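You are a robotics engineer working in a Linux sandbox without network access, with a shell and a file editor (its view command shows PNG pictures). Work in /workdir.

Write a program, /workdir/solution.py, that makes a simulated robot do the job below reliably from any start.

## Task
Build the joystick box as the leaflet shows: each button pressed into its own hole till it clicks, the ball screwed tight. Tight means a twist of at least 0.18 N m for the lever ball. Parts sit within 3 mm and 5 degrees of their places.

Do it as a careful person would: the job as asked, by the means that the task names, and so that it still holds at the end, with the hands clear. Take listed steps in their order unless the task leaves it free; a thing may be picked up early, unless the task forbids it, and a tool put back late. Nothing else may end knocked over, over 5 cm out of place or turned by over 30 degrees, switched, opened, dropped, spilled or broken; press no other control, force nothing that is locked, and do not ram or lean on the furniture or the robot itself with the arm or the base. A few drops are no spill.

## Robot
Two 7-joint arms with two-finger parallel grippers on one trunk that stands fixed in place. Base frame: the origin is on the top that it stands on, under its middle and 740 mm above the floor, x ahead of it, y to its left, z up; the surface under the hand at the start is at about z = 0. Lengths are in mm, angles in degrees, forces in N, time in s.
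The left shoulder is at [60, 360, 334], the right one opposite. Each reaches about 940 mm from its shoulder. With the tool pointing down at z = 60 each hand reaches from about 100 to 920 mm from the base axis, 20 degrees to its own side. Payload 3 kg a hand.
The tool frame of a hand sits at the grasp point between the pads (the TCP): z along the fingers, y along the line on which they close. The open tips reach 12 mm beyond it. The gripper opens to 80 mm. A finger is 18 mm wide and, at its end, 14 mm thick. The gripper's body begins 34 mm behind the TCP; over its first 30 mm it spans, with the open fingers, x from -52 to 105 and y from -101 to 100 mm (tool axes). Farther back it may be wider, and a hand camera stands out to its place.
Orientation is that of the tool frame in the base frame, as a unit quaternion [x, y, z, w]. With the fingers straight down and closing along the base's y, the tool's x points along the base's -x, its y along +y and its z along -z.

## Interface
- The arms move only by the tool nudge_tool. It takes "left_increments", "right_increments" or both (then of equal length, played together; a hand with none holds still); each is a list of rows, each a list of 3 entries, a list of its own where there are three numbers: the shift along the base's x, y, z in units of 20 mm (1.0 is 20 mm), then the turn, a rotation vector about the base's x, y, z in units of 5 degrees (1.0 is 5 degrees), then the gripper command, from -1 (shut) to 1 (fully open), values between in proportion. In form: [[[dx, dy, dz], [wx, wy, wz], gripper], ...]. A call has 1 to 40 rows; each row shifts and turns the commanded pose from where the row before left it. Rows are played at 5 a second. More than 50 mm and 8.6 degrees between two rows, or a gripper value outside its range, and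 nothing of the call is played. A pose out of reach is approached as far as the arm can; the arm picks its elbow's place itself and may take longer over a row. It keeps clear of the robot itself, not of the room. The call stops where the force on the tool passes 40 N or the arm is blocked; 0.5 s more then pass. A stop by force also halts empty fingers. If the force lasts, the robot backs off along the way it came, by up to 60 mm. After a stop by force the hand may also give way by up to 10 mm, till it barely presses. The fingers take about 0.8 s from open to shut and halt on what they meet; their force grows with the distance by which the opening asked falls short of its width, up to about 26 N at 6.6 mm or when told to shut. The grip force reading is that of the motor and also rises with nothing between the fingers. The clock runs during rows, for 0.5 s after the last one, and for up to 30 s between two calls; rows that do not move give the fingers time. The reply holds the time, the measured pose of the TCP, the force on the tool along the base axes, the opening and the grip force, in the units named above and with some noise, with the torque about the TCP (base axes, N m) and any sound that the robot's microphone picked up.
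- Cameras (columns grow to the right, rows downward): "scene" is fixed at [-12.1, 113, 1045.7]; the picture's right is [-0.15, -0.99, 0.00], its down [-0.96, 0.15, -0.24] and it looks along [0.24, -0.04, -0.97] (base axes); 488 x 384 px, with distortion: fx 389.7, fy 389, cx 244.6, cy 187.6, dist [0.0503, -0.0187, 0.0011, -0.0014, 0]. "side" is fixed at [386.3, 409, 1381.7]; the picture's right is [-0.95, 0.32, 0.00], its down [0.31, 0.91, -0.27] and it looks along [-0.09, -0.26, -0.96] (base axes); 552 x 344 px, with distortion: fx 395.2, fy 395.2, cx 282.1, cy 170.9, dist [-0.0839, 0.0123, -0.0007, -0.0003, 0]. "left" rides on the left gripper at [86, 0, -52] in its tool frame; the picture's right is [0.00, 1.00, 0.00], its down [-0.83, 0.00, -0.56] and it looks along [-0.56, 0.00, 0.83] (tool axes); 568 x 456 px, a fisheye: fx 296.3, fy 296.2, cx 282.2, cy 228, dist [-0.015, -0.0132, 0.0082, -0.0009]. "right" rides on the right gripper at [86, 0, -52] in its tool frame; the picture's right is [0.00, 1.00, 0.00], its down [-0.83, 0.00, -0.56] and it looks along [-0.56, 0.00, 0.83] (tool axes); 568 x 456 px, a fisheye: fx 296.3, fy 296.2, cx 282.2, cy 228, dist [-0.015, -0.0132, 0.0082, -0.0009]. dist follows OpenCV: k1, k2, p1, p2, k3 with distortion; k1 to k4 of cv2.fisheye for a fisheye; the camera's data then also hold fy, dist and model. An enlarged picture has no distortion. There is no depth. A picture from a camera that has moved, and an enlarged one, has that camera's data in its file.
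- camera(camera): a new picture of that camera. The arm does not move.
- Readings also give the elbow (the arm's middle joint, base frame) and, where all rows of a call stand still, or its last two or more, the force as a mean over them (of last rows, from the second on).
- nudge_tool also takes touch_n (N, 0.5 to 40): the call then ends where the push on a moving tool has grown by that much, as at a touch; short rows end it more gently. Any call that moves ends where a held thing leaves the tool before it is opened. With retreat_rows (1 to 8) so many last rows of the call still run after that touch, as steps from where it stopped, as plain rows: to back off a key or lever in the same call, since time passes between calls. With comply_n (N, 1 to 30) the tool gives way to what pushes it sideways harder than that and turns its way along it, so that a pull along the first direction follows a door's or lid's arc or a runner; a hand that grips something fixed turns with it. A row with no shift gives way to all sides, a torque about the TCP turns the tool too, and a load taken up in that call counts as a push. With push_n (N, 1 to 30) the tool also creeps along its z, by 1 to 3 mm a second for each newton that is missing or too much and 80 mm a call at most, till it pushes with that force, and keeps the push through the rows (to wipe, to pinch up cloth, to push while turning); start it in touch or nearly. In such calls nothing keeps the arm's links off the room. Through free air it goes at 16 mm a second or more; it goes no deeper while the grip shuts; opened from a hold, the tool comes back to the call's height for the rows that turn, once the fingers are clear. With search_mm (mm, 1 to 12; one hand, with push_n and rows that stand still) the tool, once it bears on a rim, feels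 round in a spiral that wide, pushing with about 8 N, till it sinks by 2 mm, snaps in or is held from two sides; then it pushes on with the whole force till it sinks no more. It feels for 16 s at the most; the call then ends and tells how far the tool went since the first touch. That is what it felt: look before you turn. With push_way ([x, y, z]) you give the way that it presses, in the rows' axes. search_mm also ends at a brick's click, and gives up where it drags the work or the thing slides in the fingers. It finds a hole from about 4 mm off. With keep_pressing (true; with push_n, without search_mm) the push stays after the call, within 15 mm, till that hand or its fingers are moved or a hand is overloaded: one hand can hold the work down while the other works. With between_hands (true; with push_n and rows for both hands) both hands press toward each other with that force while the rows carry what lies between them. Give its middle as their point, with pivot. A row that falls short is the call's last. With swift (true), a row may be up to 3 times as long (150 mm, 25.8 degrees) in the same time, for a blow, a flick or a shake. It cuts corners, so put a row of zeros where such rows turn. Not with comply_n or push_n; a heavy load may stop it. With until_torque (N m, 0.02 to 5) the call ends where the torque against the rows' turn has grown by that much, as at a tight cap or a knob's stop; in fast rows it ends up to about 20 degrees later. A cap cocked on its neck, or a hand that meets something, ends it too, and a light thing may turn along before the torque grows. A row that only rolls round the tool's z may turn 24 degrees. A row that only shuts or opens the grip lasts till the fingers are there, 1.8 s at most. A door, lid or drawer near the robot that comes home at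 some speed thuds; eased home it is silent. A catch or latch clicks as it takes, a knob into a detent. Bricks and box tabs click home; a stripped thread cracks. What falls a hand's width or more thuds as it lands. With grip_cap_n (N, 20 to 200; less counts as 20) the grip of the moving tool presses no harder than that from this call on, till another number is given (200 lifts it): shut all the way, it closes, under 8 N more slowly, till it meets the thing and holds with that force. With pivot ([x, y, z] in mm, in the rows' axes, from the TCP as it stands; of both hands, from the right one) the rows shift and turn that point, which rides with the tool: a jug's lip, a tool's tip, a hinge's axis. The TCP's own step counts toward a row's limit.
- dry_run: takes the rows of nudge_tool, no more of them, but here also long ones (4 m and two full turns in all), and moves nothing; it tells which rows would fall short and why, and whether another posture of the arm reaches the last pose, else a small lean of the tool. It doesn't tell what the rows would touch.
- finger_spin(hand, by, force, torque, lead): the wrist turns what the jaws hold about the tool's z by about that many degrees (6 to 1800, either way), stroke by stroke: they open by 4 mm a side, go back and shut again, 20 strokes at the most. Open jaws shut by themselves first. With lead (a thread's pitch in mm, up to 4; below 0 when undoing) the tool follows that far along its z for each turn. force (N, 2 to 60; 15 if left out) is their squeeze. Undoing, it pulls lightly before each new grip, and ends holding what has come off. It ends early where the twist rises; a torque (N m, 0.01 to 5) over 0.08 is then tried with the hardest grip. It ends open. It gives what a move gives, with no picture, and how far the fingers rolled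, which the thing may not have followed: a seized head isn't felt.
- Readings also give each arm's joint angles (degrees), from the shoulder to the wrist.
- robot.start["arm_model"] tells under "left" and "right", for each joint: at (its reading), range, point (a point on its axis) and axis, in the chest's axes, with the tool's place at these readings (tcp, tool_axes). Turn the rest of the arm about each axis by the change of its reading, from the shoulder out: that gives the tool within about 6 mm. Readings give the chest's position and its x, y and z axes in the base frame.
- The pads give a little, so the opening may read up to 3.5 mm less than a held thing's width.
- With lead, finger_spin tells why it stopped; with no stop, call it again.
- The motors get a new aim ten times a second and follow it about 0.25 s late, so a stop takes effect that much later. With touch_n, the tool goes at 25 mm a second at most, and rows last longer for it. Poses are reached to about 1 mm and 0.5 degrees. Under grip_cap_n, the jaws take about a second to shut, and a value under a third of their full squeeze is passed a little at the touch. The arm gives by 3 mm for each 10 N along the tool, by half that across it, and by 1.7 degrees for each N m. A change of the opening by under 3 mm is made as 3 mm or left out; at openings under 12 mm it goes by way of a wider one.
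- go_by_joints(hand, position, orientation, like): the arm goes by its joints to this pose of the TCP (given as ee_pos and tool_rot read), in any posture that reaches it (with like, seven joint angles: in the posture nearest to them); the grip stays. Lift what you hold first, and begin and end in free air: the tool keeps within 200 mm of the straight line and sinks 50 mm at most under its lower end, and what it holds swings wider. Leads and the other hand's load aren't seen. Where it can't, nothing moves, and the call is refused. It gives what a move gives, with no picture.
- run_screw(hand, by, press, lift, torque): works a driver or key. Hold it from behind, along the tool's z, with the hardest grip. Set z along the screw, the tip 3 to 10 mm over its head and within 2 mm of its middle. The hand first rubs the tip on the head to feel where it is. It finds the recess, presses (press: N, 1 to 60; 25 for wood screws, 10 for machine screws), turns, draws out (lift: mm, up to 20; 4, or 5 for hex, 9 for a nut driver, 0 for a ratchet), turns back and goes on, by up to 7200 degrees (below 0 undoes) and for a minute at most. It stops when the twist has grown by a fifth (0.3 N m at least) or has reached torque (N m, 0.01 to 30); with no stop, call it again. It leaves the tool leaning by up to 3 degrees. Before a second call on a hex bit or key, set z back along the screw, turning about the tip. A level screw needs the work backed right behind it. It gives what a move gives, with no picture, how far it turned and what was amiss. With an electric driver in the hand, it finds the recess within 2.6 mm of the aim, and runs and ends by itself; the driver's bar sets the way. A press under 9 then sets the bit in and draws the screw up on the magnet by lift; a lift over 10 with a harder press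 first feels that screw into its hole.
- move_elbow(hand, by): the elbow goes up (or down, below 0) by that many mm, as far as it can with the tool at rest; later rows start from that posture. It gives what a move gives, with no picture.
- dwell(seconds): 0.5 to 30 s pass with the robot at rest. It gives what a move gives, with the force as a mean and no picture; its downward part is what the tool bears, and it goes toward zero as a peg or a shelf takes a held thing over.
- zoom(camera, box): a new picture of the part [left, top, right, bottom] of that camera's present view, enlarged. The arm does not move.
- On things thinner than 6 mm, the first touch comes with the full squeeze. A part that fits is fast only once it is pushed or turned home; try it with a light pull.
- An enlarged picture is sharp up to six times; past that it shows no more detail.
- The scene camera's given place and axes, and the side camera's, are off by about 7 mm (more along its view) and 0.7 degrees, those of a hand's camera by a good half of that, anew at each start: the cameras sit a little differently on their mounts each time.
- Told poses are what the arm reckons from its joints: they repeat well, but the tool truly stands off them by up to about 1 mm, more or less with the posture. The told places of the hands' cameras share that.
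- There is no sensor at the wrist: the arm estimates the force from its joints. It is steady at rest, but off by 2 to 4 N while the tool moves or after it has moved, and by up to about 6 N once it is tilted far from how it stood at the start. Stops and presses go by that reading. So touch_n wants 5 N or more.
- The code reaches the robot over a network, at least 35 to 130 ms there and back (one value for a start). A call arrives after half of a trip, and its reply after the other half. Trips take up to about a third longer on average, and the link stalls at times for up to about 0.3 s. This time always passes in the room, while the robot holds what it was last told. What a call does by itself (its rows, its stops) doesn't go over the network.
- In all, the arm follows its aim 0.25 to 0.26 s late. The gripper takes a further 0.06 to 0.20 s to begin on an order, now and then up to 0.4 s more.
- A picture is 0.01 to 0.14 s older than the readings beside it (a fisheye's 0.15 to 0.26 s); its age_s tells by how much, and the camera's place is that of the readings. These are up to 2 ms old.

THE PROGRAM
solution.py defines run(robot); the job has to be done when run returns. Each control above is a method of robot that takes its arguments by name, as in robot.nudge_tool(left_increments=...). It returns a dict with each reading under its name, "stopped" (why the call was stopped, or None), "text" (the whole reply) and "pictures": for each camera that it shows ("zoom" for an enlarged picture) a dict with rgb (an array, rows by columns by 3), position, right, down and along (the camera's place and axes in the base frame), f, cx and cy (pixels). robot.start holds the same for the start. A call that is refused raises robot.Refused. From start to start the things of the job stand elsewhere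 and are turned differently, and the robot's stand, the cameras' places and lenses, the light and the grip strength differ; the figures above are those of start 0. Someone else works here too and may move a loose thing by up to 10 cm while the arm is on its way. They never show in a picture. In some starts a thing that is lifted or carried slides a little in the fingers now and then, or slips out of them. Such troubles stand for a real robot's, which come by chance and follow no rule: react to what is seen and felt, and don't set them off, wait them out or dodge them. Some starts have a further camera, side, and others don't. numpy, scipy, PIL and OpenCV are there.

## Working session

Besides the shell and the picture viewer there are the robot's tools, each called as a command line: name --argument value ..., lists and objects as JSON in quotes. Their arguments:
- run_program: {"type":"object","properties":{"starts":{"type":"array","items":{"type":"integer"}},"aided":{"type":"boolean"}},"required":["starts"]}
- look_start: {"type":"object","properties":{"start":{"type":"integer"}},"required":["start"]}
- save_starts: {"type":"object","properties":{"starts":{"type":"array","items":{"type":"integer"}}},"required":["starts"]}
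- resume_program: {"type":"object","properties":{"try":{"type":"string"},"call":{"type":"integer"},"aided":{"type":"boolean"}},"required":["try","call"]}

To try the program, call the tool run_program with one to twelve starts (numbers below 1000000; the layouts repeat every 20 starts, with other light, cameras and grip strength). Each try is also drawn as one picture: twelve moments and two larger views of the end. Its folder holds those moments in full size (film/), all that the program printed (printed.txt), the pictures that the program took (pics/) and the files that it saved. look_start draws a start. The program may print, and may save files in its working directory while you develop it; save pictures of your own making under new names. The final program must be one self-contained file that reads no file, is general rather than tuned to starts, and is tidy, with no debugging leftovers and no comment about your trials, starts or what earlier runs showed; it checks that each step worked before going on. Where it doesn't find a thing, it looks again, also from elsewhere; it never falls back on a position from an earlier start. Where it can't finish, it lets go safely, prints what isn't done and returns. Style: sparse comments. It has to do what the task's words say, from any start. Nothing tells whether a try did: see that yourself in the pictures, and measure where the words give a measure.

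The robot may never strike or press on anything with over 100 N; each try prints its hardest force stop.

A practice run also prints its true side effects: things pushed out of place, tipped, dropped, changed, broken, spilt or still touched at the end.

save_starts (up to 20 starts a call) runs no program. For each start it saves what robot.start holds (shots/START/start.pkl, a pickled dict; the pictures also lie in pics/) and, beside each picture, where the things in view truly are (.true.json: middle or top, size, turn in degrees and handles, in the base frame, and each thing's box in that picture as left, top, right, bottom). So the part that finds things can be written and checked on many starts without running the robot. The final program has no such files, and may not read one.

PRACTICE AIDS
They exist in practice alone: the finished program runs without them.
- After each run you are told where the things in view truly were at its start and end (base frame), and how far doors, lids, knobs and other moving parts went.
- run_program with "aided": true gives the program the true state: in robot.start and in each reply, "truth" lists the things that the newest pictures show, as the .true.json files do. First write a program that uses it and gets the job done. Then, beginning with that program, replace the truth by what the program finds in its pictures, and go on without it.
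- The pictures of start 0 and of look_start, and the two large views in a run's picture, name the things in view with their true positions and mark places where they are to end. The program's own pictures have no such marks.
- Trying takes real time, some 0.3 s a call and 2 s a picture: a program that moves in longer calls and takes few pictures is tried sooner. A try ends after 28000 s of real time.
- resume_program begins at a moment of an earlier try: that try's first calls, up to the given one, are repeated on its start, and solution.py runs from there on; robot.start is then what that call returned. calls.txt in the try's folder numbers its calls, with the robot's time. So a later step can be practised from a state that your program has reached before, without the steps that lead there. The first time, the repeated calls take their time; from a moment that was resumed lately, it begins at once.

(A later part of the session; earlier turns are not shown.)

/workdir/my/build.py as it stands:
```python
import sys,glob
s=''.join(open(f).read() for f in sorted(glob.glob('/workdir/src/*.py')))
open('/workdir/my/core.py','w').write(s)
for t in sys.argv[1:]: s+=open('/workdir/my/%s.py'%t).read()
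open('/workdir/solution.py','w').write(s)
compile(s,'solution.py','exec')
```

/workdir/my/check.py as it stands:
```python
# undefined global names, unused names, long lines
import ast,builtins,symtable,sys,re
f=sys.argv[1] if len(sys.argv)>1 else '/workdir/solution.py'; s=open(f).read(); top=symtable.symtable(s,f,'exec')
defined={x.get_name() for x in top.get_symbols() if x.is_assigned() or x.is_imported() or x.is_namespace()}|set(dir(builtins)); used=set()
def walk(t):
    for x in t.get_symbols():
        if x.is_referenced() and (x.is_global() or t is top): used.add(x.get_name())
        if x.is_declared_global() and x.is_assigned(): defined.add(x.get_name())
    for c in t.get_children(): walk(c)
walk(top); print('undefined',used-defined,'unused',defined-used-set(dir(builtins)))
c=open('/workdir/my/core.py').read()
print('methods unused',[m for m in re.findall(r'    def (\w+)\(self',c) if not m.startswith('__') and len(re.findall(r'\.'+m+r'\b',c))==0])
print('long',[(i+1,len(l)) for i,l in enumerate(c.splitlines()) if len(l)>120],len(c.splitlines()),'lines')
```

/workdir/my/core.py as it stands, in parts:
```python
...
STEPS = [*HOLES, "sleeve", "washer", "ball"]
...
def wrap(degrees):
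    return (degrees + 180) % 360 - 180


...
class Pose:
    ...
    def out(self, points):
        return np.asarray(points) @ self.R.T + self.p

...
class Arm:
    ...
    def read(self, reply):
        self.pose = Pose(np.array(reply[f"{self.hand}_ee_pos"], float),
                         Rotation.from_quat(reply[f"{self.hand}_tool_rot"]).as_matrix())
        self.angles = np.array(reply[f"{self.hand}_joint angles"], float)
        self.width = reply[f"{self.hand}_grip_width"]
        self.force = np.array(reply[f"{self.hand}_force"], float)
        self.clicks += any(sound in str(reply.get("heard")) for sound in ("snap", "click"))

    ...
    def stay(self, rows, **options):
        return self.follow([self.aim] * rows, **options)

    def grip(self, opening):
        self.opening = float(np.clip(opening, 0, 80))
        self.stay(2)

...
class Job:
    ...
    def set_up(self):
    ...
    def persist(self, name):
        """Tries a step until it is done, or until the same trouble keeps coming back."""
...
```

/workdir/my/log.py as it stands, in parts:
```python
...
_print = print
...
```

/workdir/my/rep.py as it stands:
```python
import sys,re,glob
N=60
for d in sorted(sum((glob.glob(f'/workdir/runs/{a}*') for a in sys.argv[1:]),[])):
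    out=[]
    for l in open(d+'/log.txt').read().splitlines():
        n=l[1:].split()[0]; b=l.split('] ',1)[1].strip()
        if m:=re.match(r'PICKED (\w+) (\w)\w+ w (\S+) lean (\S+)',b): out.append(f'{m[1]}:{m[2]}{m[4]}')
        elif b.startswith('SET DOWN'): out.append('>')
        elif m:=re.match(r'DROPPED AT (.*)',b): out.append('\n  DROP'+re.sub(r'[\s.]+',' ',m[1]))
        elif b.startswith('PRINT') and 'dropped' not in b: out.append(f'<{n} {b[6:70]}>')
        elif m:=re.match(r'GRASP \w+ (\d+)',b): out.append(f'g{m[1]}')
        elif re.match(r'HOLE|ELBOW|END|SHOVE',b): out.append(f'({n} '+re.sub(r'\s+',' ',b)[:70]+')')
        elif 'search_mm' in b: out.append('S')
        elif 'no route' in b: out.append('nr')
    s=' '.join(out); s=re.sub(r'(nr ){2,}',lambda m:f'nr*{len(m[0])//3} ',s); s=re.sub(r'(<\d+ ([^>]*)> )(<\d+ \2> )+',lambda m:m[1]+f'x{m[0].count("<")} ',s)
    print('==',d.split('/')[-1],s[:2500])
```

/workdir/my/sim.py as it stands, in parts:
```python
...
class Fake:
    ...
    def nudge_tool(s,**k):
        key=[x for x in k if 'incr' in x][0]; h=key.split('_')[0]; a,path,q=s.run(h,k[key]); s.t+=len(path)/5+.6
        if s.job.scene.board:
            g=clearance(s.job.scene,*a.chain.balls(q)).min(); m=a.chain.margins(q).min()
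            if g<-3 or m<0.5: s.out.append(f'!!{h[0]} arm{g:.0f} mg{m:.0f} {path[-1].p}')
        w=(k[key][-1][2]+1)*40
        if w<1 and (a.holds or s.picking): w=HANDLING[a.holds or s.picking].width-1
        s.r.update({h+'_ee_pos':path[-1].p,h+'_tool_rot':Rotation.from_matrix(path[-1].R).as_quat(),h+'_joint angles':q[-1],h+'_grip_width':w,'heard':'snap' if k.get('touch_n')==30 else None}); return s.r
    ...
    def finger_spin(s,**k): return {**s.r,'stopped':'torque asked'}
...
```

run_program --starts '[690,691,692,693,694,695,696,697,698,699]' --aided true

```text
start 690: the program ran to its end; ended at 1313 s after 922 calls; force stops 0; side effects: none; picture: runs/043_start690/film.png
truly, at the start (base frame, mm): shaft sleeve middle [463.0, 203.0, 25.0], turned 71.0 degrees; dust washer middle [275.0, 311.0, 22.0], turned 90.0 degrees; large red arcade button middle [192.0, -285.0, 24.0], turned 98.0 degrees; large yellow arcade button middle [339.0, -247.0, 24.0], turned 72.0 degrees; large green arcade button middle [130.0, -34.0, 15.0], turned -107.0 degrees; large blue arcade button middle [446.0, -155.0, 24.0], turned 47.0 degrees; large white arcade button middle [151.0, -130.0, 16.0], turned 90.0 degrees; large orange arcade button middle [446.0, -234.0, 24.0], turned -104.0 degrees; small teal arcade button middle [425.0, -287.0, 24.0], turned 37.0 degrees; small purple arcade button middle [459.0, -90.0, 24.0], turned -123.0 degrees; lever ball middle [429.0, 351.0, 26.0], turned -103.0 degrees; joystick box leaflet middle [592.0, 48.0, 133.0], turned -90.0 degrees; joystick case middle [335.0, 85.0, 55.0], turned -90.0 degrees; grey project board middle [325.0, 85.0, 5.0], turned -90.0 degrees; peg rest middle [275.0, 345.0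, 17.0], turned -90.0 degrees
truly, at the end (base frame, mm): shaft sleeve middle [324.0, 173.0, 75.0], turned 16.0 degrees; dust washer middle [324.0, 174.0, 60.0], turned 88.0 degrees; large red arcade button middle [340.0, 81.0, 54.0], turned 131.0 degrees; large yellow arcade button middle [352.0, 39.0, 54.0], turned 80.0 degrees; large green arcade button middle [348.0, -3.0, 54.0], turned -40.0 degrees; large blue arcade button middle [296.0, 81.0, 54.0], turned 18.0 degrees; large white arcade button middle [308.0, 39.0, 54.0], turned -162.0 degrees; large orange arcade button middle [304.0, -3.0, 54.0], turned -124.0 degrees; small teal arcade button middle [394.0, 129.0, 54.0], turned 28.0 degrees; small purple arcade button middle [394.0, 89.0, 54.0], turned -67.0 degrees; lever ball middle [323.0, 173.0, 107.0], turned -156.0 degrees
the teal part slipped out of the fingers
the green part slipped out of the fingers
the ball part is no longer where it was seen
[(0.5, 5.0, None, 'ue asked for'), (0.7, 13.0, None, '')]

start 691: the program ran to its end; ended at 924 s after 682 calls; force stops 1, the hardest at 40 N; side effects: none; picture: runs/043_start691/film.png
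truly, at the start (base frame, mm): shaft sleeve middle [515.0, 357.0, 25.0], turned 125.0 degrees; dust washer middle [325.0, 361.0, 22.0], turned 90.0 degrees; large red arcade button middle [210.0, -162.0, 19.0], turned -20.0 degrees; large yellow arcade button middle [383.0, -74.0, 24.0], turned 44.0 degrees; large green arcade button middle [241.0, 110.0, 24.0], turned 155.0 degrees; large blue arcade button middle [402.0, -288.0, 16.0], turned -1.0 degrees; large white arcade button middle [294.0, -140.0, 24.0], turned -121.0 degrees; large orange arcade button middle [466.0, -224.0, 24.0], turned -128.0 degrees; small teal arcade button middle [471.0, -138.0, 24.0], turned -142.0 degrees; small purple arcade button middle [519.0, -82.0, 24.0], turned 90.0 degrees; lever ball middle [384.0, 408.0, 26.0], turned -30.0 degrees; joystick box leaflet middle [650.0, 135.0, 133.0], turned -90.0 degrees; peg rest middle [325.0, 395.0, 17.0], turned -90.0 degrees; joystick case middle [385.0, 135.0, 55.0], turned -90.0 degrees; grey project board middle [375.0, 135.0, 5.0], turned -90.0 degrees
truly, at the end (base frame, mm): shaft sleeve middle [372.0, 224.0, 75.0], turned 114.0 degrees; dust washer middle [372.0, 224.0, 60.0], turned 99.0 degrees; large red arcade button middle [389.0, 132.0, 54.0], turned 42.0 degrees; large yellow arcade button middle [402.0, 90.0, 54.0], turned 51.0 degrees; large green arcade button middle [398.0, 48.0, 54.0], turned 114.0 degrees; large blue arcade button middle [345.0, 132.0, 54.0], turned -165.0 degrees; large white arcade button middle [358.0, 90.0, 54.0], turned -54.0 degrees; large orange arcade button middle [354.0, 48.0, 54.0], turned -144.0 degrees; small teal arcade button middle [443.0, 181.0, 54.0], turned -138.0 degrees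; small purple arcade button middle [443.0, 141.0, 54.0], turned 104.0 degrees; lever ball middle [373.0, 224.0, 107.0], turned -74.0 degrees
[(0.5, 5.0, None, 'ue asked for'), (0.7, 22.0, None, 'ue asked for')]

start 692: the program ran to its end; ended at 952 s after 659 calls; force stops 0; side effects: none; picture: runs/043_start692/film.png
truly, at the start (base frame, mm): shaft sleeve middle [512.0, 154.0, 25.0], turned -122.0 degrees; dust washer middle [325.0, 311.0, 22.0], turned 90.0 degrees; large red arcade button middle [209.0, -295.0, 19.0], turned 107.0 degrees; large yellow arcade button middle [273.0, -341.0, 15.0], turned -79.0 degrees; large green arcade button middle [208.0, 93.0, 15.0], turned 97.0 degrees; large blue arcade button middle [442.0, -241.0, 24.0], turned 7.0 degrees; large white arcade button middle [165.0, -204.0, 15.0], turned 96.0 degrees; large orange arcade button middle [338.0, -153.0, 24.0], turned -139.0 degrees; small teal arcade button middle [341.0, -338.0, 15.0], turned -121.0 degrees; small purple arcade button middle [502.0, 104.0, 24.0], turned 90.0 degrees; lever ball middle [421.0, 378.0, 26.0], turned 45.0 degrees; joystick box leaflet middle [651.0, 13.0, 133.0], turned -89.0 degrees; joystick case middle [385.0, 85.0, 55.0], turned -90.0 degrees; grey project board middle [375.0, 85.0, 5.0], turned -90.0 degrees; peg rest middle [325.0, 345.0, 17.0], turned -90.0 degrees
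truly, at the end (base frame, mm): shaft sleeve middle [373.0, 169.0, 75.0], turned -163.0 degrees; dust washer middle [372.0, 169.0, 60.0], turned 91.0 degrees; large red arcade button middle [389.0, 78.0, 54.0], turned -141.0 degrees; large yellow arcade button middle [401.0, 36.0, 54.0], turned -48.0 degrees; large green arcade button middle [398.0, -6.0, 54.0], turned 60.0 degrees; large blue arcade button middle [345.0, 77.0, 54.0], turned 94.0 degrees; large white arcade button middle [357.0, 36.0, 54.0], turned -162.0 degrees; large orange arcade button middle [354.0, -6.0, 54.0], turned -164.0 degrees; small teal arcade button middle [443.0, 126.0, 54.0], turned -102.0 degrees; small purple arcade button middle [443.0, 86.0, 54.0], turned 7.0 degrees; lever ball middle [373.0, 170.0, 107.0], turned -158.0 degrees
[(0.5, 8.0, None, ''), (0.7, 11.0, None, '')]

start 693: the program ran to its end; ended at 992 s after 731 calls; force stops 0; side effects: none; picture: runs/043_start693/film.png
truly, at the start (base frame, mm): shaft sleeve middle [510.0, 174.0, 25.0], turned -12.0 degrees; dust washer middle [325.0, 211.0, 22.0], turned 90.0 degrees; large red arcade button middle [198.0, -288.0, 16.0], turned -94.0 degrees; large yellow arcade button middle [349.0, -435.0, 16.0], turned -38.0 degrees; large green arcade button middle [252.0, -172.0, 24.0], turned -67.0 degrees; large blue arcade button middle [381.0, -345.0, 24.0], turned -86.0 degrees; large white arcade button middle [295.0, -364.0, 24.0], turned -103.0 degrees; large orange arcade button middle [510.0, -269.0, 24.0], turned 153.0 degrees; small teal arcade button middle [409.0, -238.0, 24.0], turned 103.0 degrees; small purple arcade button middle [506.0, -117.0, 24.0], turned -30.0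 degrees; lever ball middle [354.0, 373.0, 26.0], turned 90.0 degrees; joystick box leaflet middle [649.0, 61.0, 133.0], turned -91.0 degrees; joystick case middle [385.0, -15.0, 55.0], turned -90.0 degrees; grey project board middle [375.0, -15.0, 5.0], turned -90.0 degrees; peg rest middle [325.0, 245.0, 17.0], turned -90.0 degrees
truly, at the end (base frame, mm): shaft sleeve middle [373.0, 73.0, 75.0], turned -68.0 degrees; dust washer middle [373.0, 72.0, 60.0], turned 94.0 degrees; large red arcade button middle [389.0, -19.0, 54.0], turned -2.0 degrees; large yellow arcade button middle [401.0, -61.0, 54.0], turned -48.0 degrees; large green arcade button middle [398.0, -103.0, 54.0], turned -56.0 degrees; large blue arcade button middle [345.0, -19.0, 54.0], turned -125.0 degrees; large white arcade button middle [357.0, -61.0, 54.0], turned -17.0 degrees; large orange arcade button middle [354.0, -103.0, 54.0], turned 144.0 degrees; small teal arcade button middle [443.0, 29.0, 54.0], turned 115.0 degrees; small purple arcade button middle [443.0, -11.0, 54.0], turned 23.0 degrees; lever ball middle [373.0, 73.0, 107.0], turned 56.0 degrees
[(0.5, 3.0, None, ''), (0.7, 7.0, None, '')]

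start 694: the program ran to its end; ended at 1515 s after 1481 calls; force stops 0; side effects: none; picture: runs/043_start694/film.png
truly, at the start (base frame, mm): shaft sleeve middle [464.0, 206.0, 25.0], turned 114.0 degrees; dust washer middle [275.0, 311.0, 22.0], turned 90.0 degrees; large red arcade button middle [148.0, -269.0, 16.0], turned -53.0 degrees; large yellow arcade button middle [446.0, -216.0, 24.0], turned 131.0 degrees; large green arcade button middle [185.0, 72.0, 24.0], turned -92.0 degrees; large blue arcade button middle [278.0, -209.0, 24.0], turned 14.0 degrees; large white arcade button middle [67.0, -170.0, 15.0], turned 139.0 degrees; large orange arcade button middle [345.0, -257.0, 24.0], turned 22.0 degrees; small teal arcade button middle [242.0, -353.0, 13.0], turned 42.0 degrees; small purple arcade button middle [437.0, -143.0, 24.0], turned 167.0 degrees; lever ball middle [290.0, 436.0, 26.0], turned 65.0 degrees; joystick box leaflet middle [589.0, 99.0, 133.0], turned -90.0 degrees; joystick case middle [335.0, 85.0, 55.0], turned -90.0 degrees; grey project board middle [325.0, 85.0, 5.0], turned -90.0 degrees; peg rest middle [275.0, 345.0, 17.0], turned -90.0 degrees
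truly, at the end (base frame, mm): shaft sleeve middle [324.0, 173.0, 75.0], turned 67.0 degrees; dust washer middle [324.0, 173.0, 60.0], turned 94.0 degrees; large red arcade button middle [340.0, 81.0, 54.0], turned -80.0 degrees; large yellow arcade button middle [352.0, 39.0, 54.0], turned 126.0 degrees; large green arcade button middle [348.0, -3.0, 54.0], turned -138.0 degrees; large blue arcade button middle [296.0, 81.0, 54.0], turned -18.0 degrees; large white arcade button middle [308.0, 39.0, 54.0], turned 96.0 degrees; large orange arcade button middle [304.0, -3.0, 54.0], turned 0.0 degrees; small teal arcade button middle [394.0, 129.0, 54.0], turned 122.0 degrees; small purple arcade button middle [394.0, 89.0, 54.0], turned 179.0 degrees; lever ball middle [659.0, -121.0, 16.0], turned -56.0 degrees
the ball part slipped out of the fingers
the ball part was not found
the ball part was not found
the ball part was not found
the ball part cannot be reached
the ball part cannot be reached
the ball part cannot be reached
the ball part was not found
the ball part was not found
the ball part was not found
the ball part was not found
the ball part was not found
gave up on the ball part
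not done: ball

start 695: the program ran to its end; ended at 1010 s after 740 calls; force stops 0; side effects: none; picture: runs/043_start695/film.png
truly, at the start (base frame, mm): shaft sleeve middle [541.0, 241.0, 13.0], turned -80.0 degrees; dust washer middle [325.0, 311.0, 22.0], turned 90.0 degrees; large red arcade button middle [233.0, -240.0, 24.0], turned -39.0 degrees; large yellow arcade button middle [507.0, -251.0, 24.0], turned -35.0 degrees; large green arcade button middle [190.0, -89.0, 15.0], turned -117.0 degrees; large blue arcade button middle [400.0, -255.0, 24.0], turned 159.0 degrees; large white arcade button middle [141.0, -188.0, 15.0], turned -3.0 degrees; large orange arcade button middle [293.0, -330.0, 19.0], turned 73.0 degrees; small teal arcade button middle [461.0, -176.0, 24.0], turned 110.0 degrees; small purple arcade button middle [428.0, -106.0, 24.0], turned -97.0 degrees; lever ball middle [274.0, 458.0, 26.0], turned 116.0 degrees; joystick box leaflet middle [650.0, 85.0, 133.0], turned -90.0 degrees; peg rest middle [325.0, 345.0, 17.0], turned -90.0 degrees; joystick case middle [385.0, 85.0, 55.0], turned -90.0 degrees; grey project board middle [375.0, 85.0, 5.0], turned -90.0 degrees
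truly, at the end (base frame, mm): shaft sleeve middle [374.0, 173.0, 75.0], turned -23.0 degrees; dust washer middle [373.0, 173.0, 60.0], turned 91.0 degrees; large red arcade button middle [390.0, 81.0, 54.0], turned -39.0 degrees; large yellow arcade button middle [402.0, 39.0, 54.0], turned -15.0 degrees; large green arcade button middle [398.0, -3.0, 54.0], turned -98.0 degrees; large blue arcade button middle [346.0, 81.0, 54.0], turned 115.0 degrees; large white arcade button middle [358.0, 39.0, 54.0], turned 119.0 degrees; large orange arcade button middle [354.0, -3.0, 54.0], turned 32.0 degrees; small teal arcade button middle [444.0, 130.0, 54.0], turned 119.0 degrees; small purple arcade button middle [444.0, 90.0, 54.0], turned -87.0 degrees; lever ball middle [373.0, 173.0, 107.0], turned -100.0 degrees
[(0.5, 12.0, None, 'ue asked for'), (0.7, 14.0, None, 'out 0.56 N m')]

start 696: the program ran to its end; ended at 988 s after 732 calls; force stops 0; side effects: none; picture: runs/043_start696/film.png
truly, at the start (base frame, mm): shaft sleeve middle [510.0, 241.0, 25.0], turned -38.0 degrees; dust washer middle [325.0, 361.0, 22.0], turned 90.0 degrees; large red arcade button middle [196.0, -208.0, 16.0], turned 93.0 degrees; large yellow arcade button middle [468.0, -208.0, 24.0], turned -120.0 degrees; large green arcade button middle [234.0, 8.0, 24.0], turned -76.0 degrees; large blue arcade button middle [389.0, -247.0, 24.0], turned 29.0 degrees; large white arcade button middle [281.0, -168.0, 24.0], turned -9.0 degrees; large orange arcade button middle [194.0, -250.0, 16.0], turned 166.0 degrees; small teal arcade button middle [403.0, -95.0, 24.0], turned 14.0 degrees; small purple arcade button middle [456.0, -54.0, 24.0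], turned -107.0 degrees; lever ball middle [493.0, 367.0, 26.0], turned -7.0 degrees; joystick box leaflet middle [646.0, 139.0, 133.0], turned -90.0 degrees; joystick case middle [385.0, 135.0, 55.0], turned -90.0 degrees; grey project board middle [375.0, 135.0, 5.0], turned -90.0 degrees; peg rest middle [325.0, 395.0, 17.0], turned -90.0 degrees
truly, at the end (base frame, mm): shaft sleeve middle [373.0, 222.0, 75.0], turned -71.0 degrees; dust washer middle [373.0, 222.0, 60.0], turned 91.0 degrees; large red arcade button middle [390.0, 131.0, 54.0], turned -30.0 degrees; large yellow arcade button middle [402.0, 89.0, 54.0], turned -109.0 degrees; large green arcade button middle [398.0, 47.0, 54.0], turned -60.0 degrees; large blue arcade button middle [346.0, 130.0, 54.0], turned 70.0 degrees; large white arcade button middle [358.0, 88.0, 54.0], turned 57.0 degrees; large orange arcade button middle [354.0, 46.0, 54.0], turned -124.0 degrees; small teal arcade button middle [443.0, 179.0, 54.0], turned 25.0 degrees; small purple arcade button middle [444.0, 139.0, 54.0], turned -100.0 degrees; lever ball middle [373.0, 223.0, 107.0], turned -31.0 degrees
[(0.5, 4.0, None, 'ue asked for'), (0.7, 9.0, None, '')]

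start 697: the program ran to its end; ended at 972 s after 693 calls; force stops 0; side effects: none; picture: runs/043_start697/film.png
truly, at the start (base frame, mm): shaft sleeve middle [470.0, 207.0, 25.0], turned 86.0 degrees; dust washer middle [275.0, 261.0, 22.0], turned 90.0 degrees; large red arcade button middle [111.0, -211.0, 15.0], turned 70.0 degrees; large yellow arcade button middle [384.0, -218.0, 24.0], turned 104.0 degrees; large green arcade button middle [154.0, 15.0, 16.0], turned 108.0 degrees; large blue arcade button middle [411.0, -296.0, 24.0], turned -50.0 degrees; large white arcade button middle [258.0, -300.0, 24.0], turned -36.0 degrees; large orange arcade button middle [264.0, -155.0, 24.0], turned 36.0 degrees; small teal arcade button middle [473.0, -247.0, 24.0], turned -64.0 degrees; small purple arcade button middle [461.0, -180.0, 24.0], turned 38.0 degrees; lever ball middle [353.0, 370.0, 26.0], turned -131.0 degrees; joystick box leaflet middle [602.0, 51.0, 133.0], turned -89.0 degrees; joystick case middle [335.0, 35.0, 55.0], turned -90.0 degrees; grey project board middle [325.0, 35.0, 5.0], turned -90.0 degrees
truly, at the end (base frame, mm): shaft sleeve middle [309.0, 124.0, 75.0], turned 56.0 degrees; dust washer middle [309.0, 123.0, 60.0], turned 94.0 degrees; large red arcade button middle [331.0, 33.0, 54.0], turned 98.0 degrees; large yellow arcade button middle [346.0, -8.0, 54.0], turned 107.0 degrees; large green arcade button middle [345.0, -50.0, 54.0], turned -112.0 degrees; large blue arcade button middle [287.0, 30.0, 54.0], turned -93.0 degrees; large white arcade button middle [302.0, -11.0, 54.0], turned 37.0 degrees; large orange arcade button middle [301.0, -53.0, 54.0], turned 13.0 degrees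; small teal arcade button middle [382.0, 84.0, 54.0], turned -42.0 degrees; small purple arcade button middle [385.0, 44.0, 54.0], turned 52.0 degrees; lever ball middle [309.0, 124.0, 107.0], turned 177.0 degrees
[(0.5, 8.0, None, ''), (0.7, 21.0, None, 'ue asked for')]

start 698: the program ran to its end; ended at 853 s after 653 calls; force stops 0; side effects: none; picture: runs/043_start698/film.png
truly, at the start (base frame, mm): shaft sleeve middle [490.0, 352.0, 25.0], turned 161.0 degrees; dust washer middle [325.0, 361.0, 22.0], turned 90.0 degrees; large red arcade button middle [276.0, -169.0, 24.0], turned 33.0 degrees; large yellow arcade button middle [218.0, -289.0, 15.0], turned 135.0 degrees; large green arcade button middle [116.0, 60.0, 15.0], turned 12.0 degrees; large blue arcade button middle [519.0, -154.0, 24.0], turned -102.0 degrees; large white arcade button middle [139.0, -238.0, 15.0], turned -27.0 degrees; large orange arcade button middle [379.0, -198.0, 24.0], turned 7.0 degrees; small teal arcade button middle [337.0, -107.0, 24.0], turned 119.0 degrees; small purple arcade button middle [412.0, -71.0, 24.0], turned -31.0 degrees; lever ball middle [456.0, 426.0, 26.0], turned -146.0 degrees; joystick box leaflet middle [653.0, 118.0, 133.0], turned -90.0 degrees; joystick case middle [385.0, 135.0, 55.0], turned -90.0 degrees; peg rest middle [325.0, 395.0, 17.0], turned -90.0 degrees; grey project board middle [375.0, 135.0, 5.0], turned -90.0 degrees
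truly, at the end (base frame, mm): shaft sleeve middle [374.0, 223.0, 75.0], turned 157.0 degrees; dust washer middle [374.0, 223.0, 60.0], turned 90.0 degrees; large red arcade button middle [390.0, 131.0, 54.0], turned 30.0 degrees; large yellow arcade button middle [402.0, 89.0, 54.0], turned 171.0 degrees; large green arcade button middle [398.0, 47.0, 54.0], turned -51.0 degrees; large blue arcade button middle [346.0, 131.0, 54.0], turned -41.0 degrees; large white arcade button middle [358.0, 89.0, 54.0], turned 64.0 degrees; large orange arcade button middle [354.0, 47.0, 54.0], turned -21.0 degrees; small teal arcade button middle [444.0, 179.0, 54.0], turned 124.0 degrees; small purple arcade button middle [444.0, 139.0, 54.0], turned -23.0 degrees; lever ball middle [374.0, 223.0, 107.0], turned -177.0 degrees
the purple part is no longer where it was seen
[(0.5, 5.0, None, ''), (0.7, 8.0, None, '')]

start 699: the program ran to its end; ended at 1193 s after 857 calls; force stops 0; side effects: none; picture: runs/043_start699/film.png
truly, at the start (base frame, mm): shaft sleeve middle [421.0, 279.0, 25.0], turned -79.0 degrees; dust washer middle [325.0, 311.0, 22.0], turned 90.0 degrees; large red arcade button middle [107.0, -192.0, 15.0], turned -111.0 degrees; large yellow arcade button middle [336.0, -125.0, 24.0], turned -179.0 degrees; large green arcade button middle [252.0, -80.0, 24.0], turned 90.0 degrees; large blue arcade button middle [442.0, -302.0, 24.0], turned -128.0 degrees; large white arcade button middle [291.0, -265.0, 24.0], turned -141.0 degrees; large orange arcade button middle [500.0, -183.0, 24.0], turned -88.0 degrees; small teal arcade button middle [400.0, -207.0, 24.0], turned 45.0 degrees; small purple arcade button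 middle [435.0, -125.0, 24.0], turned 90.0 degrees; lever ball middle [269.0, 445.0, 26.0], turned -97.0 degrees; joystick box leaflet middle [645.0, 73.0, 133.0], turned -92.0 degrees; joystick case middle [385.0, 85.0, 55.0], turned -90.0 degrees; grey project board middle [375.0, 85.0, 5.0], turned -90.0 degrees; peg rest middle [325.0, 345.0, 17.0], turned -90.0 degrees
truly, at the end (base frame, mm): shaft sleeve middle [374.0, 173.0, 75.0], turned -51.0 degrees; dust washer middle [374.0, 174.0, 60.0], turned 80.0 degrees; large red arcade button middle [390.0, 81.0, 54.0], turned -78.0 degrees; large yellow arcade button middle [402.0, 39.0, 54.0], turned -174.0 degrees; large green arcade button middle [398.0, -3.0, 54.0], turned 100.0 degrees; large blue arcade button middle [346.0, 81.0, 54.0], turned -153.0 degrees; large white arcade button middle [358.0, 39.0, 54.0], turned -73.0 degrees; large orange arcade button middle [354.0, -3.0, 54.0], turned -105.0 degrees; small teal arcade button middle [444.0, 129.0, 54.0], turned 50.0 degrees; small purple arcade button middle [444.0, 89.0, 54.0], turned 89.0 degrees; lever ball middle [374.0, 173.0, 107.0], turned -35.0 degrees
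the orange part slipped out of the fingers
the ball part slipped out of the fingers
[(0.5, 21.0, None, ''), (0.7, 26.0, None, 'ue asked for')]
```

```bash
cd /workdir && python3 my/rep.py 043; grep -h finger_spin runs/043_start69{1,7,9}/log.txt | cut -c1-230; grep -n "40 N\|passe\|force on" runs/043_start691/log.txt | cut -c1-250; grep " case \[" runs/043_start697/log.txt | cut -c1-100
```

```text
== 043_start690 g0 teal:r0 <135 the teal part slipped out of the fingers> g21 teal:r-82 > g12 teal:r-40 > g0 teal:r-0 g1 purple:r5 g2 red:l-5 g0 yellow:l0 g5 green:l-15 <449 the green part slipped out of the fingers> g1 green:l-0 g0 blue:l0 g18 white:l-85 > nr*3 g14 white:l65 > g0 white:l-0 g1 orange:r0 g1 sleeve:l-0 g3 washer:r5 S g1 <853 the ball part is no longer where it was seen> g1 ball:l0 (922 END 11 cpu 164 mem 297)
== 043_start691 g0 teal:r-0 g0 purple:r-0 g2 red:l0 g0 yellow:l0 g1 green:r0 g12 blue:r60 > g0 blue:r-0 g1 white:l-0 g1 orange:r0 g1 sleeve:l-0 g4 washer:r5 S g3 ball:l-0 (682 END 11 cpu 45 mem 239)
== 043_start692 g2 teal:l-0 g6 purple:l15 g3 red:l-20 g2 yellow:l0 g2 green:r5 g0 blue:r0 g1 white:l0 g0 orange:l0 g2 sleeve:l10 g2 washer:r5 S g1 ball:l0 (659 END 11 cpu 59 mem 245)
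== 043_start693 g0 teal:r0 g1 purple:r0 g19 red:l-95 > g11 red:l-35 > g0 red:l-0 g13 yellow:r60 > g0 yellow:r0 g1 green:l0 g2 blue:l0 g2 white:l0 g1 orange:r0 g1 sleeve:l-0 g1 washer:r5 S g5 ball:r-0 (731 END 11 cpu 88 mem 240)
== 043_start694 g21 teal:l-90 > g17 g14 teal:r60 > g0 teal:r0 g0 purple:r-0 g30 red:l123 > g12 red:l55 > g0 red:l0 g1 yellow:l0 g1 green:r0 g1 blue:l0 g3 white:l-15 g0 orange:l-0 g0 sleeve:l-0 g3 washer:r5 g13 ball:r-20 <860 the ball part slipped out of the fingers> <930 the ball part was not found> x3 (1098 SHOVE ball False [ 629.4 -128.8 54.2] [ 320.4 -140. 379.7] [-2.5 -4.3 ) <1098 the ball part cannot be reached> (1116 SHOVE ball False [ 631.6 -129.4 50.3] [ 400. -190.3 370.2] [ -0.7 -0. ) <1116 the ball part cannot be reached> (1164 SHOVE ball False [ 628.4 -129. 55.8] [ 319.8 -139.8 380.1] [-2.5 -4.3 ) <1164 the ball part cannot be reached> <1223 the ball part was not found> x5 <1466 gave up on the ball part> <1466 not done: ball> (1481 END 10 cpu 216 mem 672)
== 043_start695 g0 teal:r-0 g0 purple:r-0 g1 red:l0 g1 yellow:r0 g1 green:l0 g1 blue:l-0 g1 white:l0 g4 orange:l-20 g25 sleeve:l-80 > g9 sleeve:l75 g2 washer:r5 g13 ball:l50 > g0 ball:l-0 (740 END 11 cpu 85 mem 239)
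== 043_start696 g0 teal:r-0 g0 purple:r-0 g22 red:l-83 > g12 red:l65 > g0 red:l0 g1 yellow:l-0 g0 green:l-0 g1 blue:l-0 g0 white:l-0 g17 orange:l-85 > g11 orange:l-35 > g0 orange:l0 g0 sleeve:l0 S g3 washer:r5 g1 ball:l-0 (732 END 11 cpu 112 mem 232)
== 043_start697 g0 teal:r-0 g0 purple:r0 g2 red:l-5 g0 yellow:l0 g26 green:l89 > g12 green:l65 > g0 green:l0 g1 blue:l0 g1 white:l-5 g0 orange:l0 g0 sleeve:l0 g2 washer:r5 S g3 ball:r0 (693 END 11 cpu 83 mem 239)
== 043_start698 g0 teal:r0 g0 <160 the purple part is no longer where it was seen> g0 purple:r-0 g1 red:l0 g1 yellow:l0 g4 green:l25 g1 blue:l0 g2 white:l-15 S g0 orange:l0 g0 sleeve:l-0 S g3 washer:r5 S g1 ball:l-0 (653 END 11 cpu 52 mem 243)
== 043_start699 g0 teal:r-0 S g0 purple:r0 g2 red:l-5 g0 yellow:l0 g0 green:l-0 g1 blue:r-0 g1 white:l0 g1 <491 the orange part slipped out of the fingers> g1 orange:r0 g1 sleeve:l-0 g2 washer:r5 S g13 ball:l45 > g0 ball:l0 <699 the ball part slipped out of the fingers> g10 ball:l20 (741 HOLE [ 5.9 7.4 -3.2] tilt 124 121) > g2 ball:l-0 (785 HOLE [ 1.4 -1. -9.9] tilt 93 93) > g0 ball:l-0 S (857 END 11 cpu 79 mem 268)
[657 783]      finger_spin {'hand': 'left', 'by': 1800, 'force': 15, 'torque': 0.32, 'lead': 1.0} [373.6, 223.9, 108.0] F [0.6, -1.0, 0.8] w 51.5 None  [1070.0]
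[658 832]      finger_spin {'hand': 'left', 'by': 1800, 'force': 15, 'torque': 0.32, 'lead': 1.0} [373.2, 224.2, 105.5] F [1.1, -0.3, 0.0] w 51.8 None the twist at the wrist rose to the torque asked for [364.0]
[659 845]      finger_spin {'hand': 'left', 'by': 1800, 'force': 15, 'torque': 0.32, 'lead': 1.0} [373.2, 224.0, 105.2] F [0.9, 0.2, 1.4] w 51.0 None the twist at the wrist rose to the torque asked for [1.0]
[672 867]      finger_spin {'hand': 'left', 'by': 360, 'force': 15, 'torque': 0.5, 'lead': 1.0} [372.9, 224.1, 106.0] F [1.7, 1.3, 2.4] w 52.0 None the twist at the wrist rose to the torque asked for [11.0]
[674 916]      finger_spin {'hand': 'left', 'by': 360, 'force': 15, 'torque': 0.7, 'lead': 1.0} [372.3, 223.5, 104.9] F [1.3, -0.2, 3.0] w 50.2 None the twist at the wrist rose to the torque asked for [221.0]
[670 793]      finger_spin {'hand': 'right', 'by': 1800, 'force': 15, 'torque': 0.32, 'lead': 1.0} [323.9, 122.2, 108.4] F [0.0, -0.9, 0.5] w 51.0 None  [1080.0]
[671 841]      finger_spin {'hand': 'right', 'by': 1800, 'force': 15, 'torque': 0.32, 'lead': 1.0} [324.1, 122.2, 106.1] F [-0.1, -0.3, 1.2] w 51.0 None the twist at the wrist rose to the torque asked for [364.0]
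[672 855]      finger_spin {'hand': 'right', 'by': 1800, 'force': 15, 'torque': 0.32, 'lead': 1.0} [324.0, 122.4, 105.6] F [0.0, 0.1, 1.0] w 51.0 None the twist at the wrist rose to the torque asked for [2.0]
[684 909]      finger_spin {'hand': 'right', 'by': 360, 'force': 15, 'torque': 0.5, 'lead': 1.0} [327.5, 119.5, 104.0] F [-0.5, -0.7, 1.2] w 51.0 None  [360.0]
[686 963]      finger_spin {'hand': 'right', 'by': 360, 'force': 15, 'torque': 0.7, 'lead': 1.0} [317.8, 120.5, 103.2] F [0.9, 0.0, 0.8] w 79.2 None the twist at the wrist rose to the torque asked for [133.0]
[829 1021]      finger_spin {'hand': 'left', 'by': 1800, 'force': 15, 'torque': 0.32, 'lead': 1.0} [374.3, 173.1, 107.2] F [0.2, 0.3, -0.2] w 51.8 None  [1060.0]
[830 1070]      finger_spin {'hand': 'left', 'by': 1800, 'force': 15, 'torque': 0.32, 'lead': 1.0} [374.4, 172.7, 106.2] F [1.9, 1.3, 0.9] w 51.8 None the twist at the wrist rose to the torque asked for [388.0]
[831 1083]      finger_spin {'hand': 'left', 'by': 1800, 'force': 15, 'torque': 0.32, 'lead': 1.0} [374.6, 172.7, 105.8] F [0.8, 0.0, 0.8] w 51.1 None the twist at the wrist rose to the torque asked for [1.0]
[844 1131]      finger_spin {'hand': 'left', 'by': 360, 'force': 15, 'torque': 0.5, 'lead': 1.0} [375.7, 172.1, 105.6] F [2.5, 0.4, -0.6] w 51.8 None  [360.0]
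[846 1182]      finger_spin {'hand': 'left', 'by': 360, 'force': 15, 'torque': 0.7, 'lead': 1.0} [373.9, 172.5, 104.7] F [0.8, 0.9, 1.3] w 51.4 None the twist at the wrist rose to the torque asked for [260.0]
114:[373 392]      nudge_tool {'touch_n': 6} [420.9, -116.6, 37.2] F [0.4, 2.2, 0.0] w 32.5 None stopped in row 5 (right hand): the force on the tool passed its limit at 40 N (t []
[135 139]   case [334.7  34.9  59.8] -0.2 sup 0.90 err [-0.3 -0.1]
[179 183]   case [335.   34.9  59.4] -0.2 sup 0.89 err [-0.  -0.1]
[259 260]   case [335.9  35.8  59.2] -0.3 sup 0.91 err [ 0.9 -0.2]
[294 296]   case [335.5  35.7  58.8] -0.2 sup 0.93 err [-0.5  0.7]
[415 451]   case [335.9  35.5  59. ] -0.1 sup 0.92 err [-0.1  0.5]
[460 496]   case [336.1  35.2  59.1] -0.5 sup 0.91 err [0.1 0.2]
[503 540]   case [336.6  34.7  58.9] -0.4 sup 0.87 err [ 0.6 -0.3]
[544 580]   case [336.4  34.8  58.6] -0.1 sup 0.87 err [ 0.4 -0.2]
[590 628]   case [335.8  34.3  59. ] -0.1 sup 0.88 err [-0.2 -0.7]
[634 673]   case [335.8  34.4  59. ] -0.2 sup 0.91 err [-0.2 -0.6]
[664 720]   case [335.8  34.2  58.6] -0.1 sup 0.92 err [-0.2  0.2]
```

View /workdir/runs/043_start694/film.png

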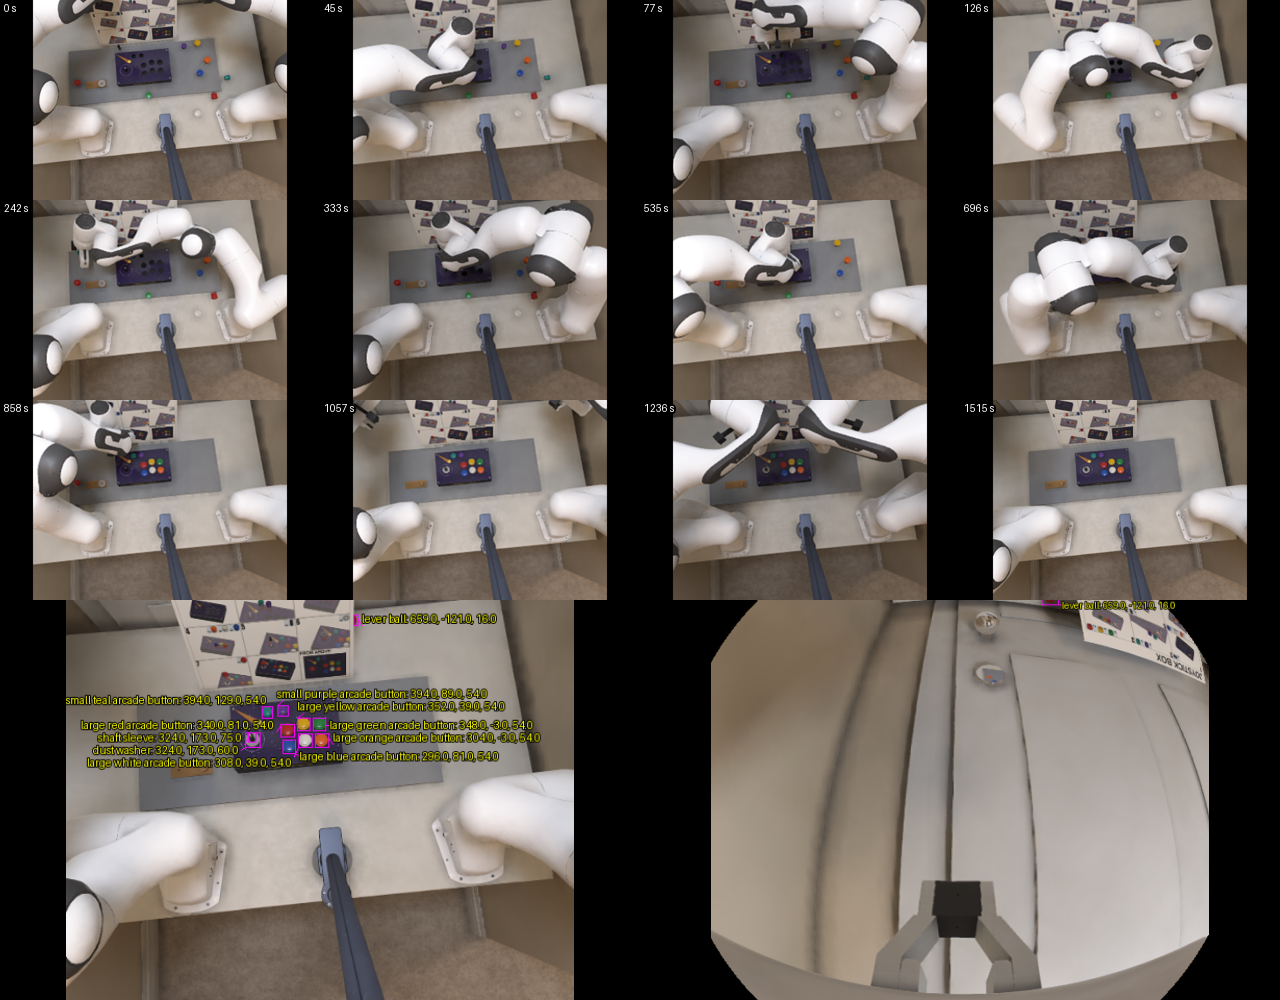

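```bash
cd /workdir/my && cat > tight4.py <<'E'


# ---------------- development only: total turn of the ball against the twist asked ----------------
def screw(s):
    a = s.arm
    def yaw():
        RB.camera(camera=a.hand); return RB.T('ball')['yaw'] - RB.T('case')['yaw']
    y0 = yaw(); out = []
    def spin(by, t):
        r = RB.finger_spin(hand=a.hand, by=by, force=15, torque=t, lead=1.0 if by > 0 else -1.0); a.read(r); a.holds = None; a.aim = a.pose; a.opening = a.width
        out.append('%.2f:%+.0f%s/%.0f' % (t, wrap(y0 - yaw()), 'T' if 'asked' in (r['stopped'] or '') else '?' if r['stopped'] else '-', [v for k, v in r.items() if 'rolled' in k][0]))
        return r['stopped']
    while not spin(1800, 0.05) and len(out) < 3: pass
    for t in (0.05, 0.05, 0.12, 0.18, 0.25, 0.32, 0.32, 0.4, 0.4, 0.5): spin(90, t)
    _print(*out); out.clear()
    a.grip(0); a.stay(5)
    def step(by):
        RB.nudge_tool(**{a.hand + '_increments': [[[0, 0, 0], [0, 0, t / 5], -1] for t in (by / 3, by / 3, by / 3, 0, 0)]})
        T = [RB.nudge_tool(**{a.hand + '_increments': [[[0, 0, 0], [0, 0, 0], -1]]}) for _ in range(8)]
        a.read(T[-1]); a.aim = a.pose
        return np.mean([t[a.hand + '_torque'][2] for t in T])
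    for by in [0] + [3] * 12:
        t = step(by); out.append('%+.0f:%.2f' % (wrap(y0 - yaw()), t))
    _print('undo', *out); out.clear()
    for by in [-3] * 12:
        t = step(by); out.append('%+.0f:%.2f' % (wrap(y0 - yaw()), t))
    _print('do', *out)
    return True
Job.screw = screw
def work(s):
    s.set_up()
    for name in STEPS[-3:]:
        s.persist(name)
Job.work = work
E
python3 build.py log tight4 && python3 check.py; sed -n 108,118p ../runs/043_start691/log.txt | cut -c1-260
```

```text
undefined set() unused {'collections', 'button'}
methods unused []
long [] 1840 lines
[362 378]      nudge_tool {'touch_n': 10} [401.7, -298.1, 22.4] F [1.3, -0.9, 0.0] w 45.5 None  []
[362 378]     settled [-0.1 -0.6  0.2] aim [0. 0. 0.] rot [ 0.2 -0.1  0.1]
[365 383] PICKED blue right w 32.5 lean 60 q [   6.6    1.9   -1.3  161.4   63.1   25.8 -139.8]
[366 383]     dry righ row 1: the arm would meet the robot's body; short by 72.0 mm and 45.0 degrees; another posture of the arm reaches the last pose)
[367 383]     dry righ row 1: the arm would meet the robot's body; short by 84.0 mm and 50.0 degrees; another posture of the arm reaches the last pose)
[368 383]     dry righ row 1: the arm would meet the robot's body; short by 63.0 mm and 41.0 degrees; another posture of the arm reaches the last pose)
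[373 392]      nudge_tool {'touch_n': 6} [420.9, -116.6, 37.2] F [0.4, 2.2, 0.0] w 32.5 None stopped in row 5 (right hand): the force on the tool passed its limit at 40 N (t []
[375 396] SET DOWN [ 373.2 -129.4   78.6]
[381 402] GRASP blue 0
[383 404]   examine blue like [ 420.  -116.9   24. ] tilt 0 sup 0.86 err [-0.   0.1  0. ] 0
[385 407]      nudge_tool {'touch_n': 10} [420.1, -116.7, 37.4] F [-0.6, -0.4, 0.6] w 45.5 None  []
```

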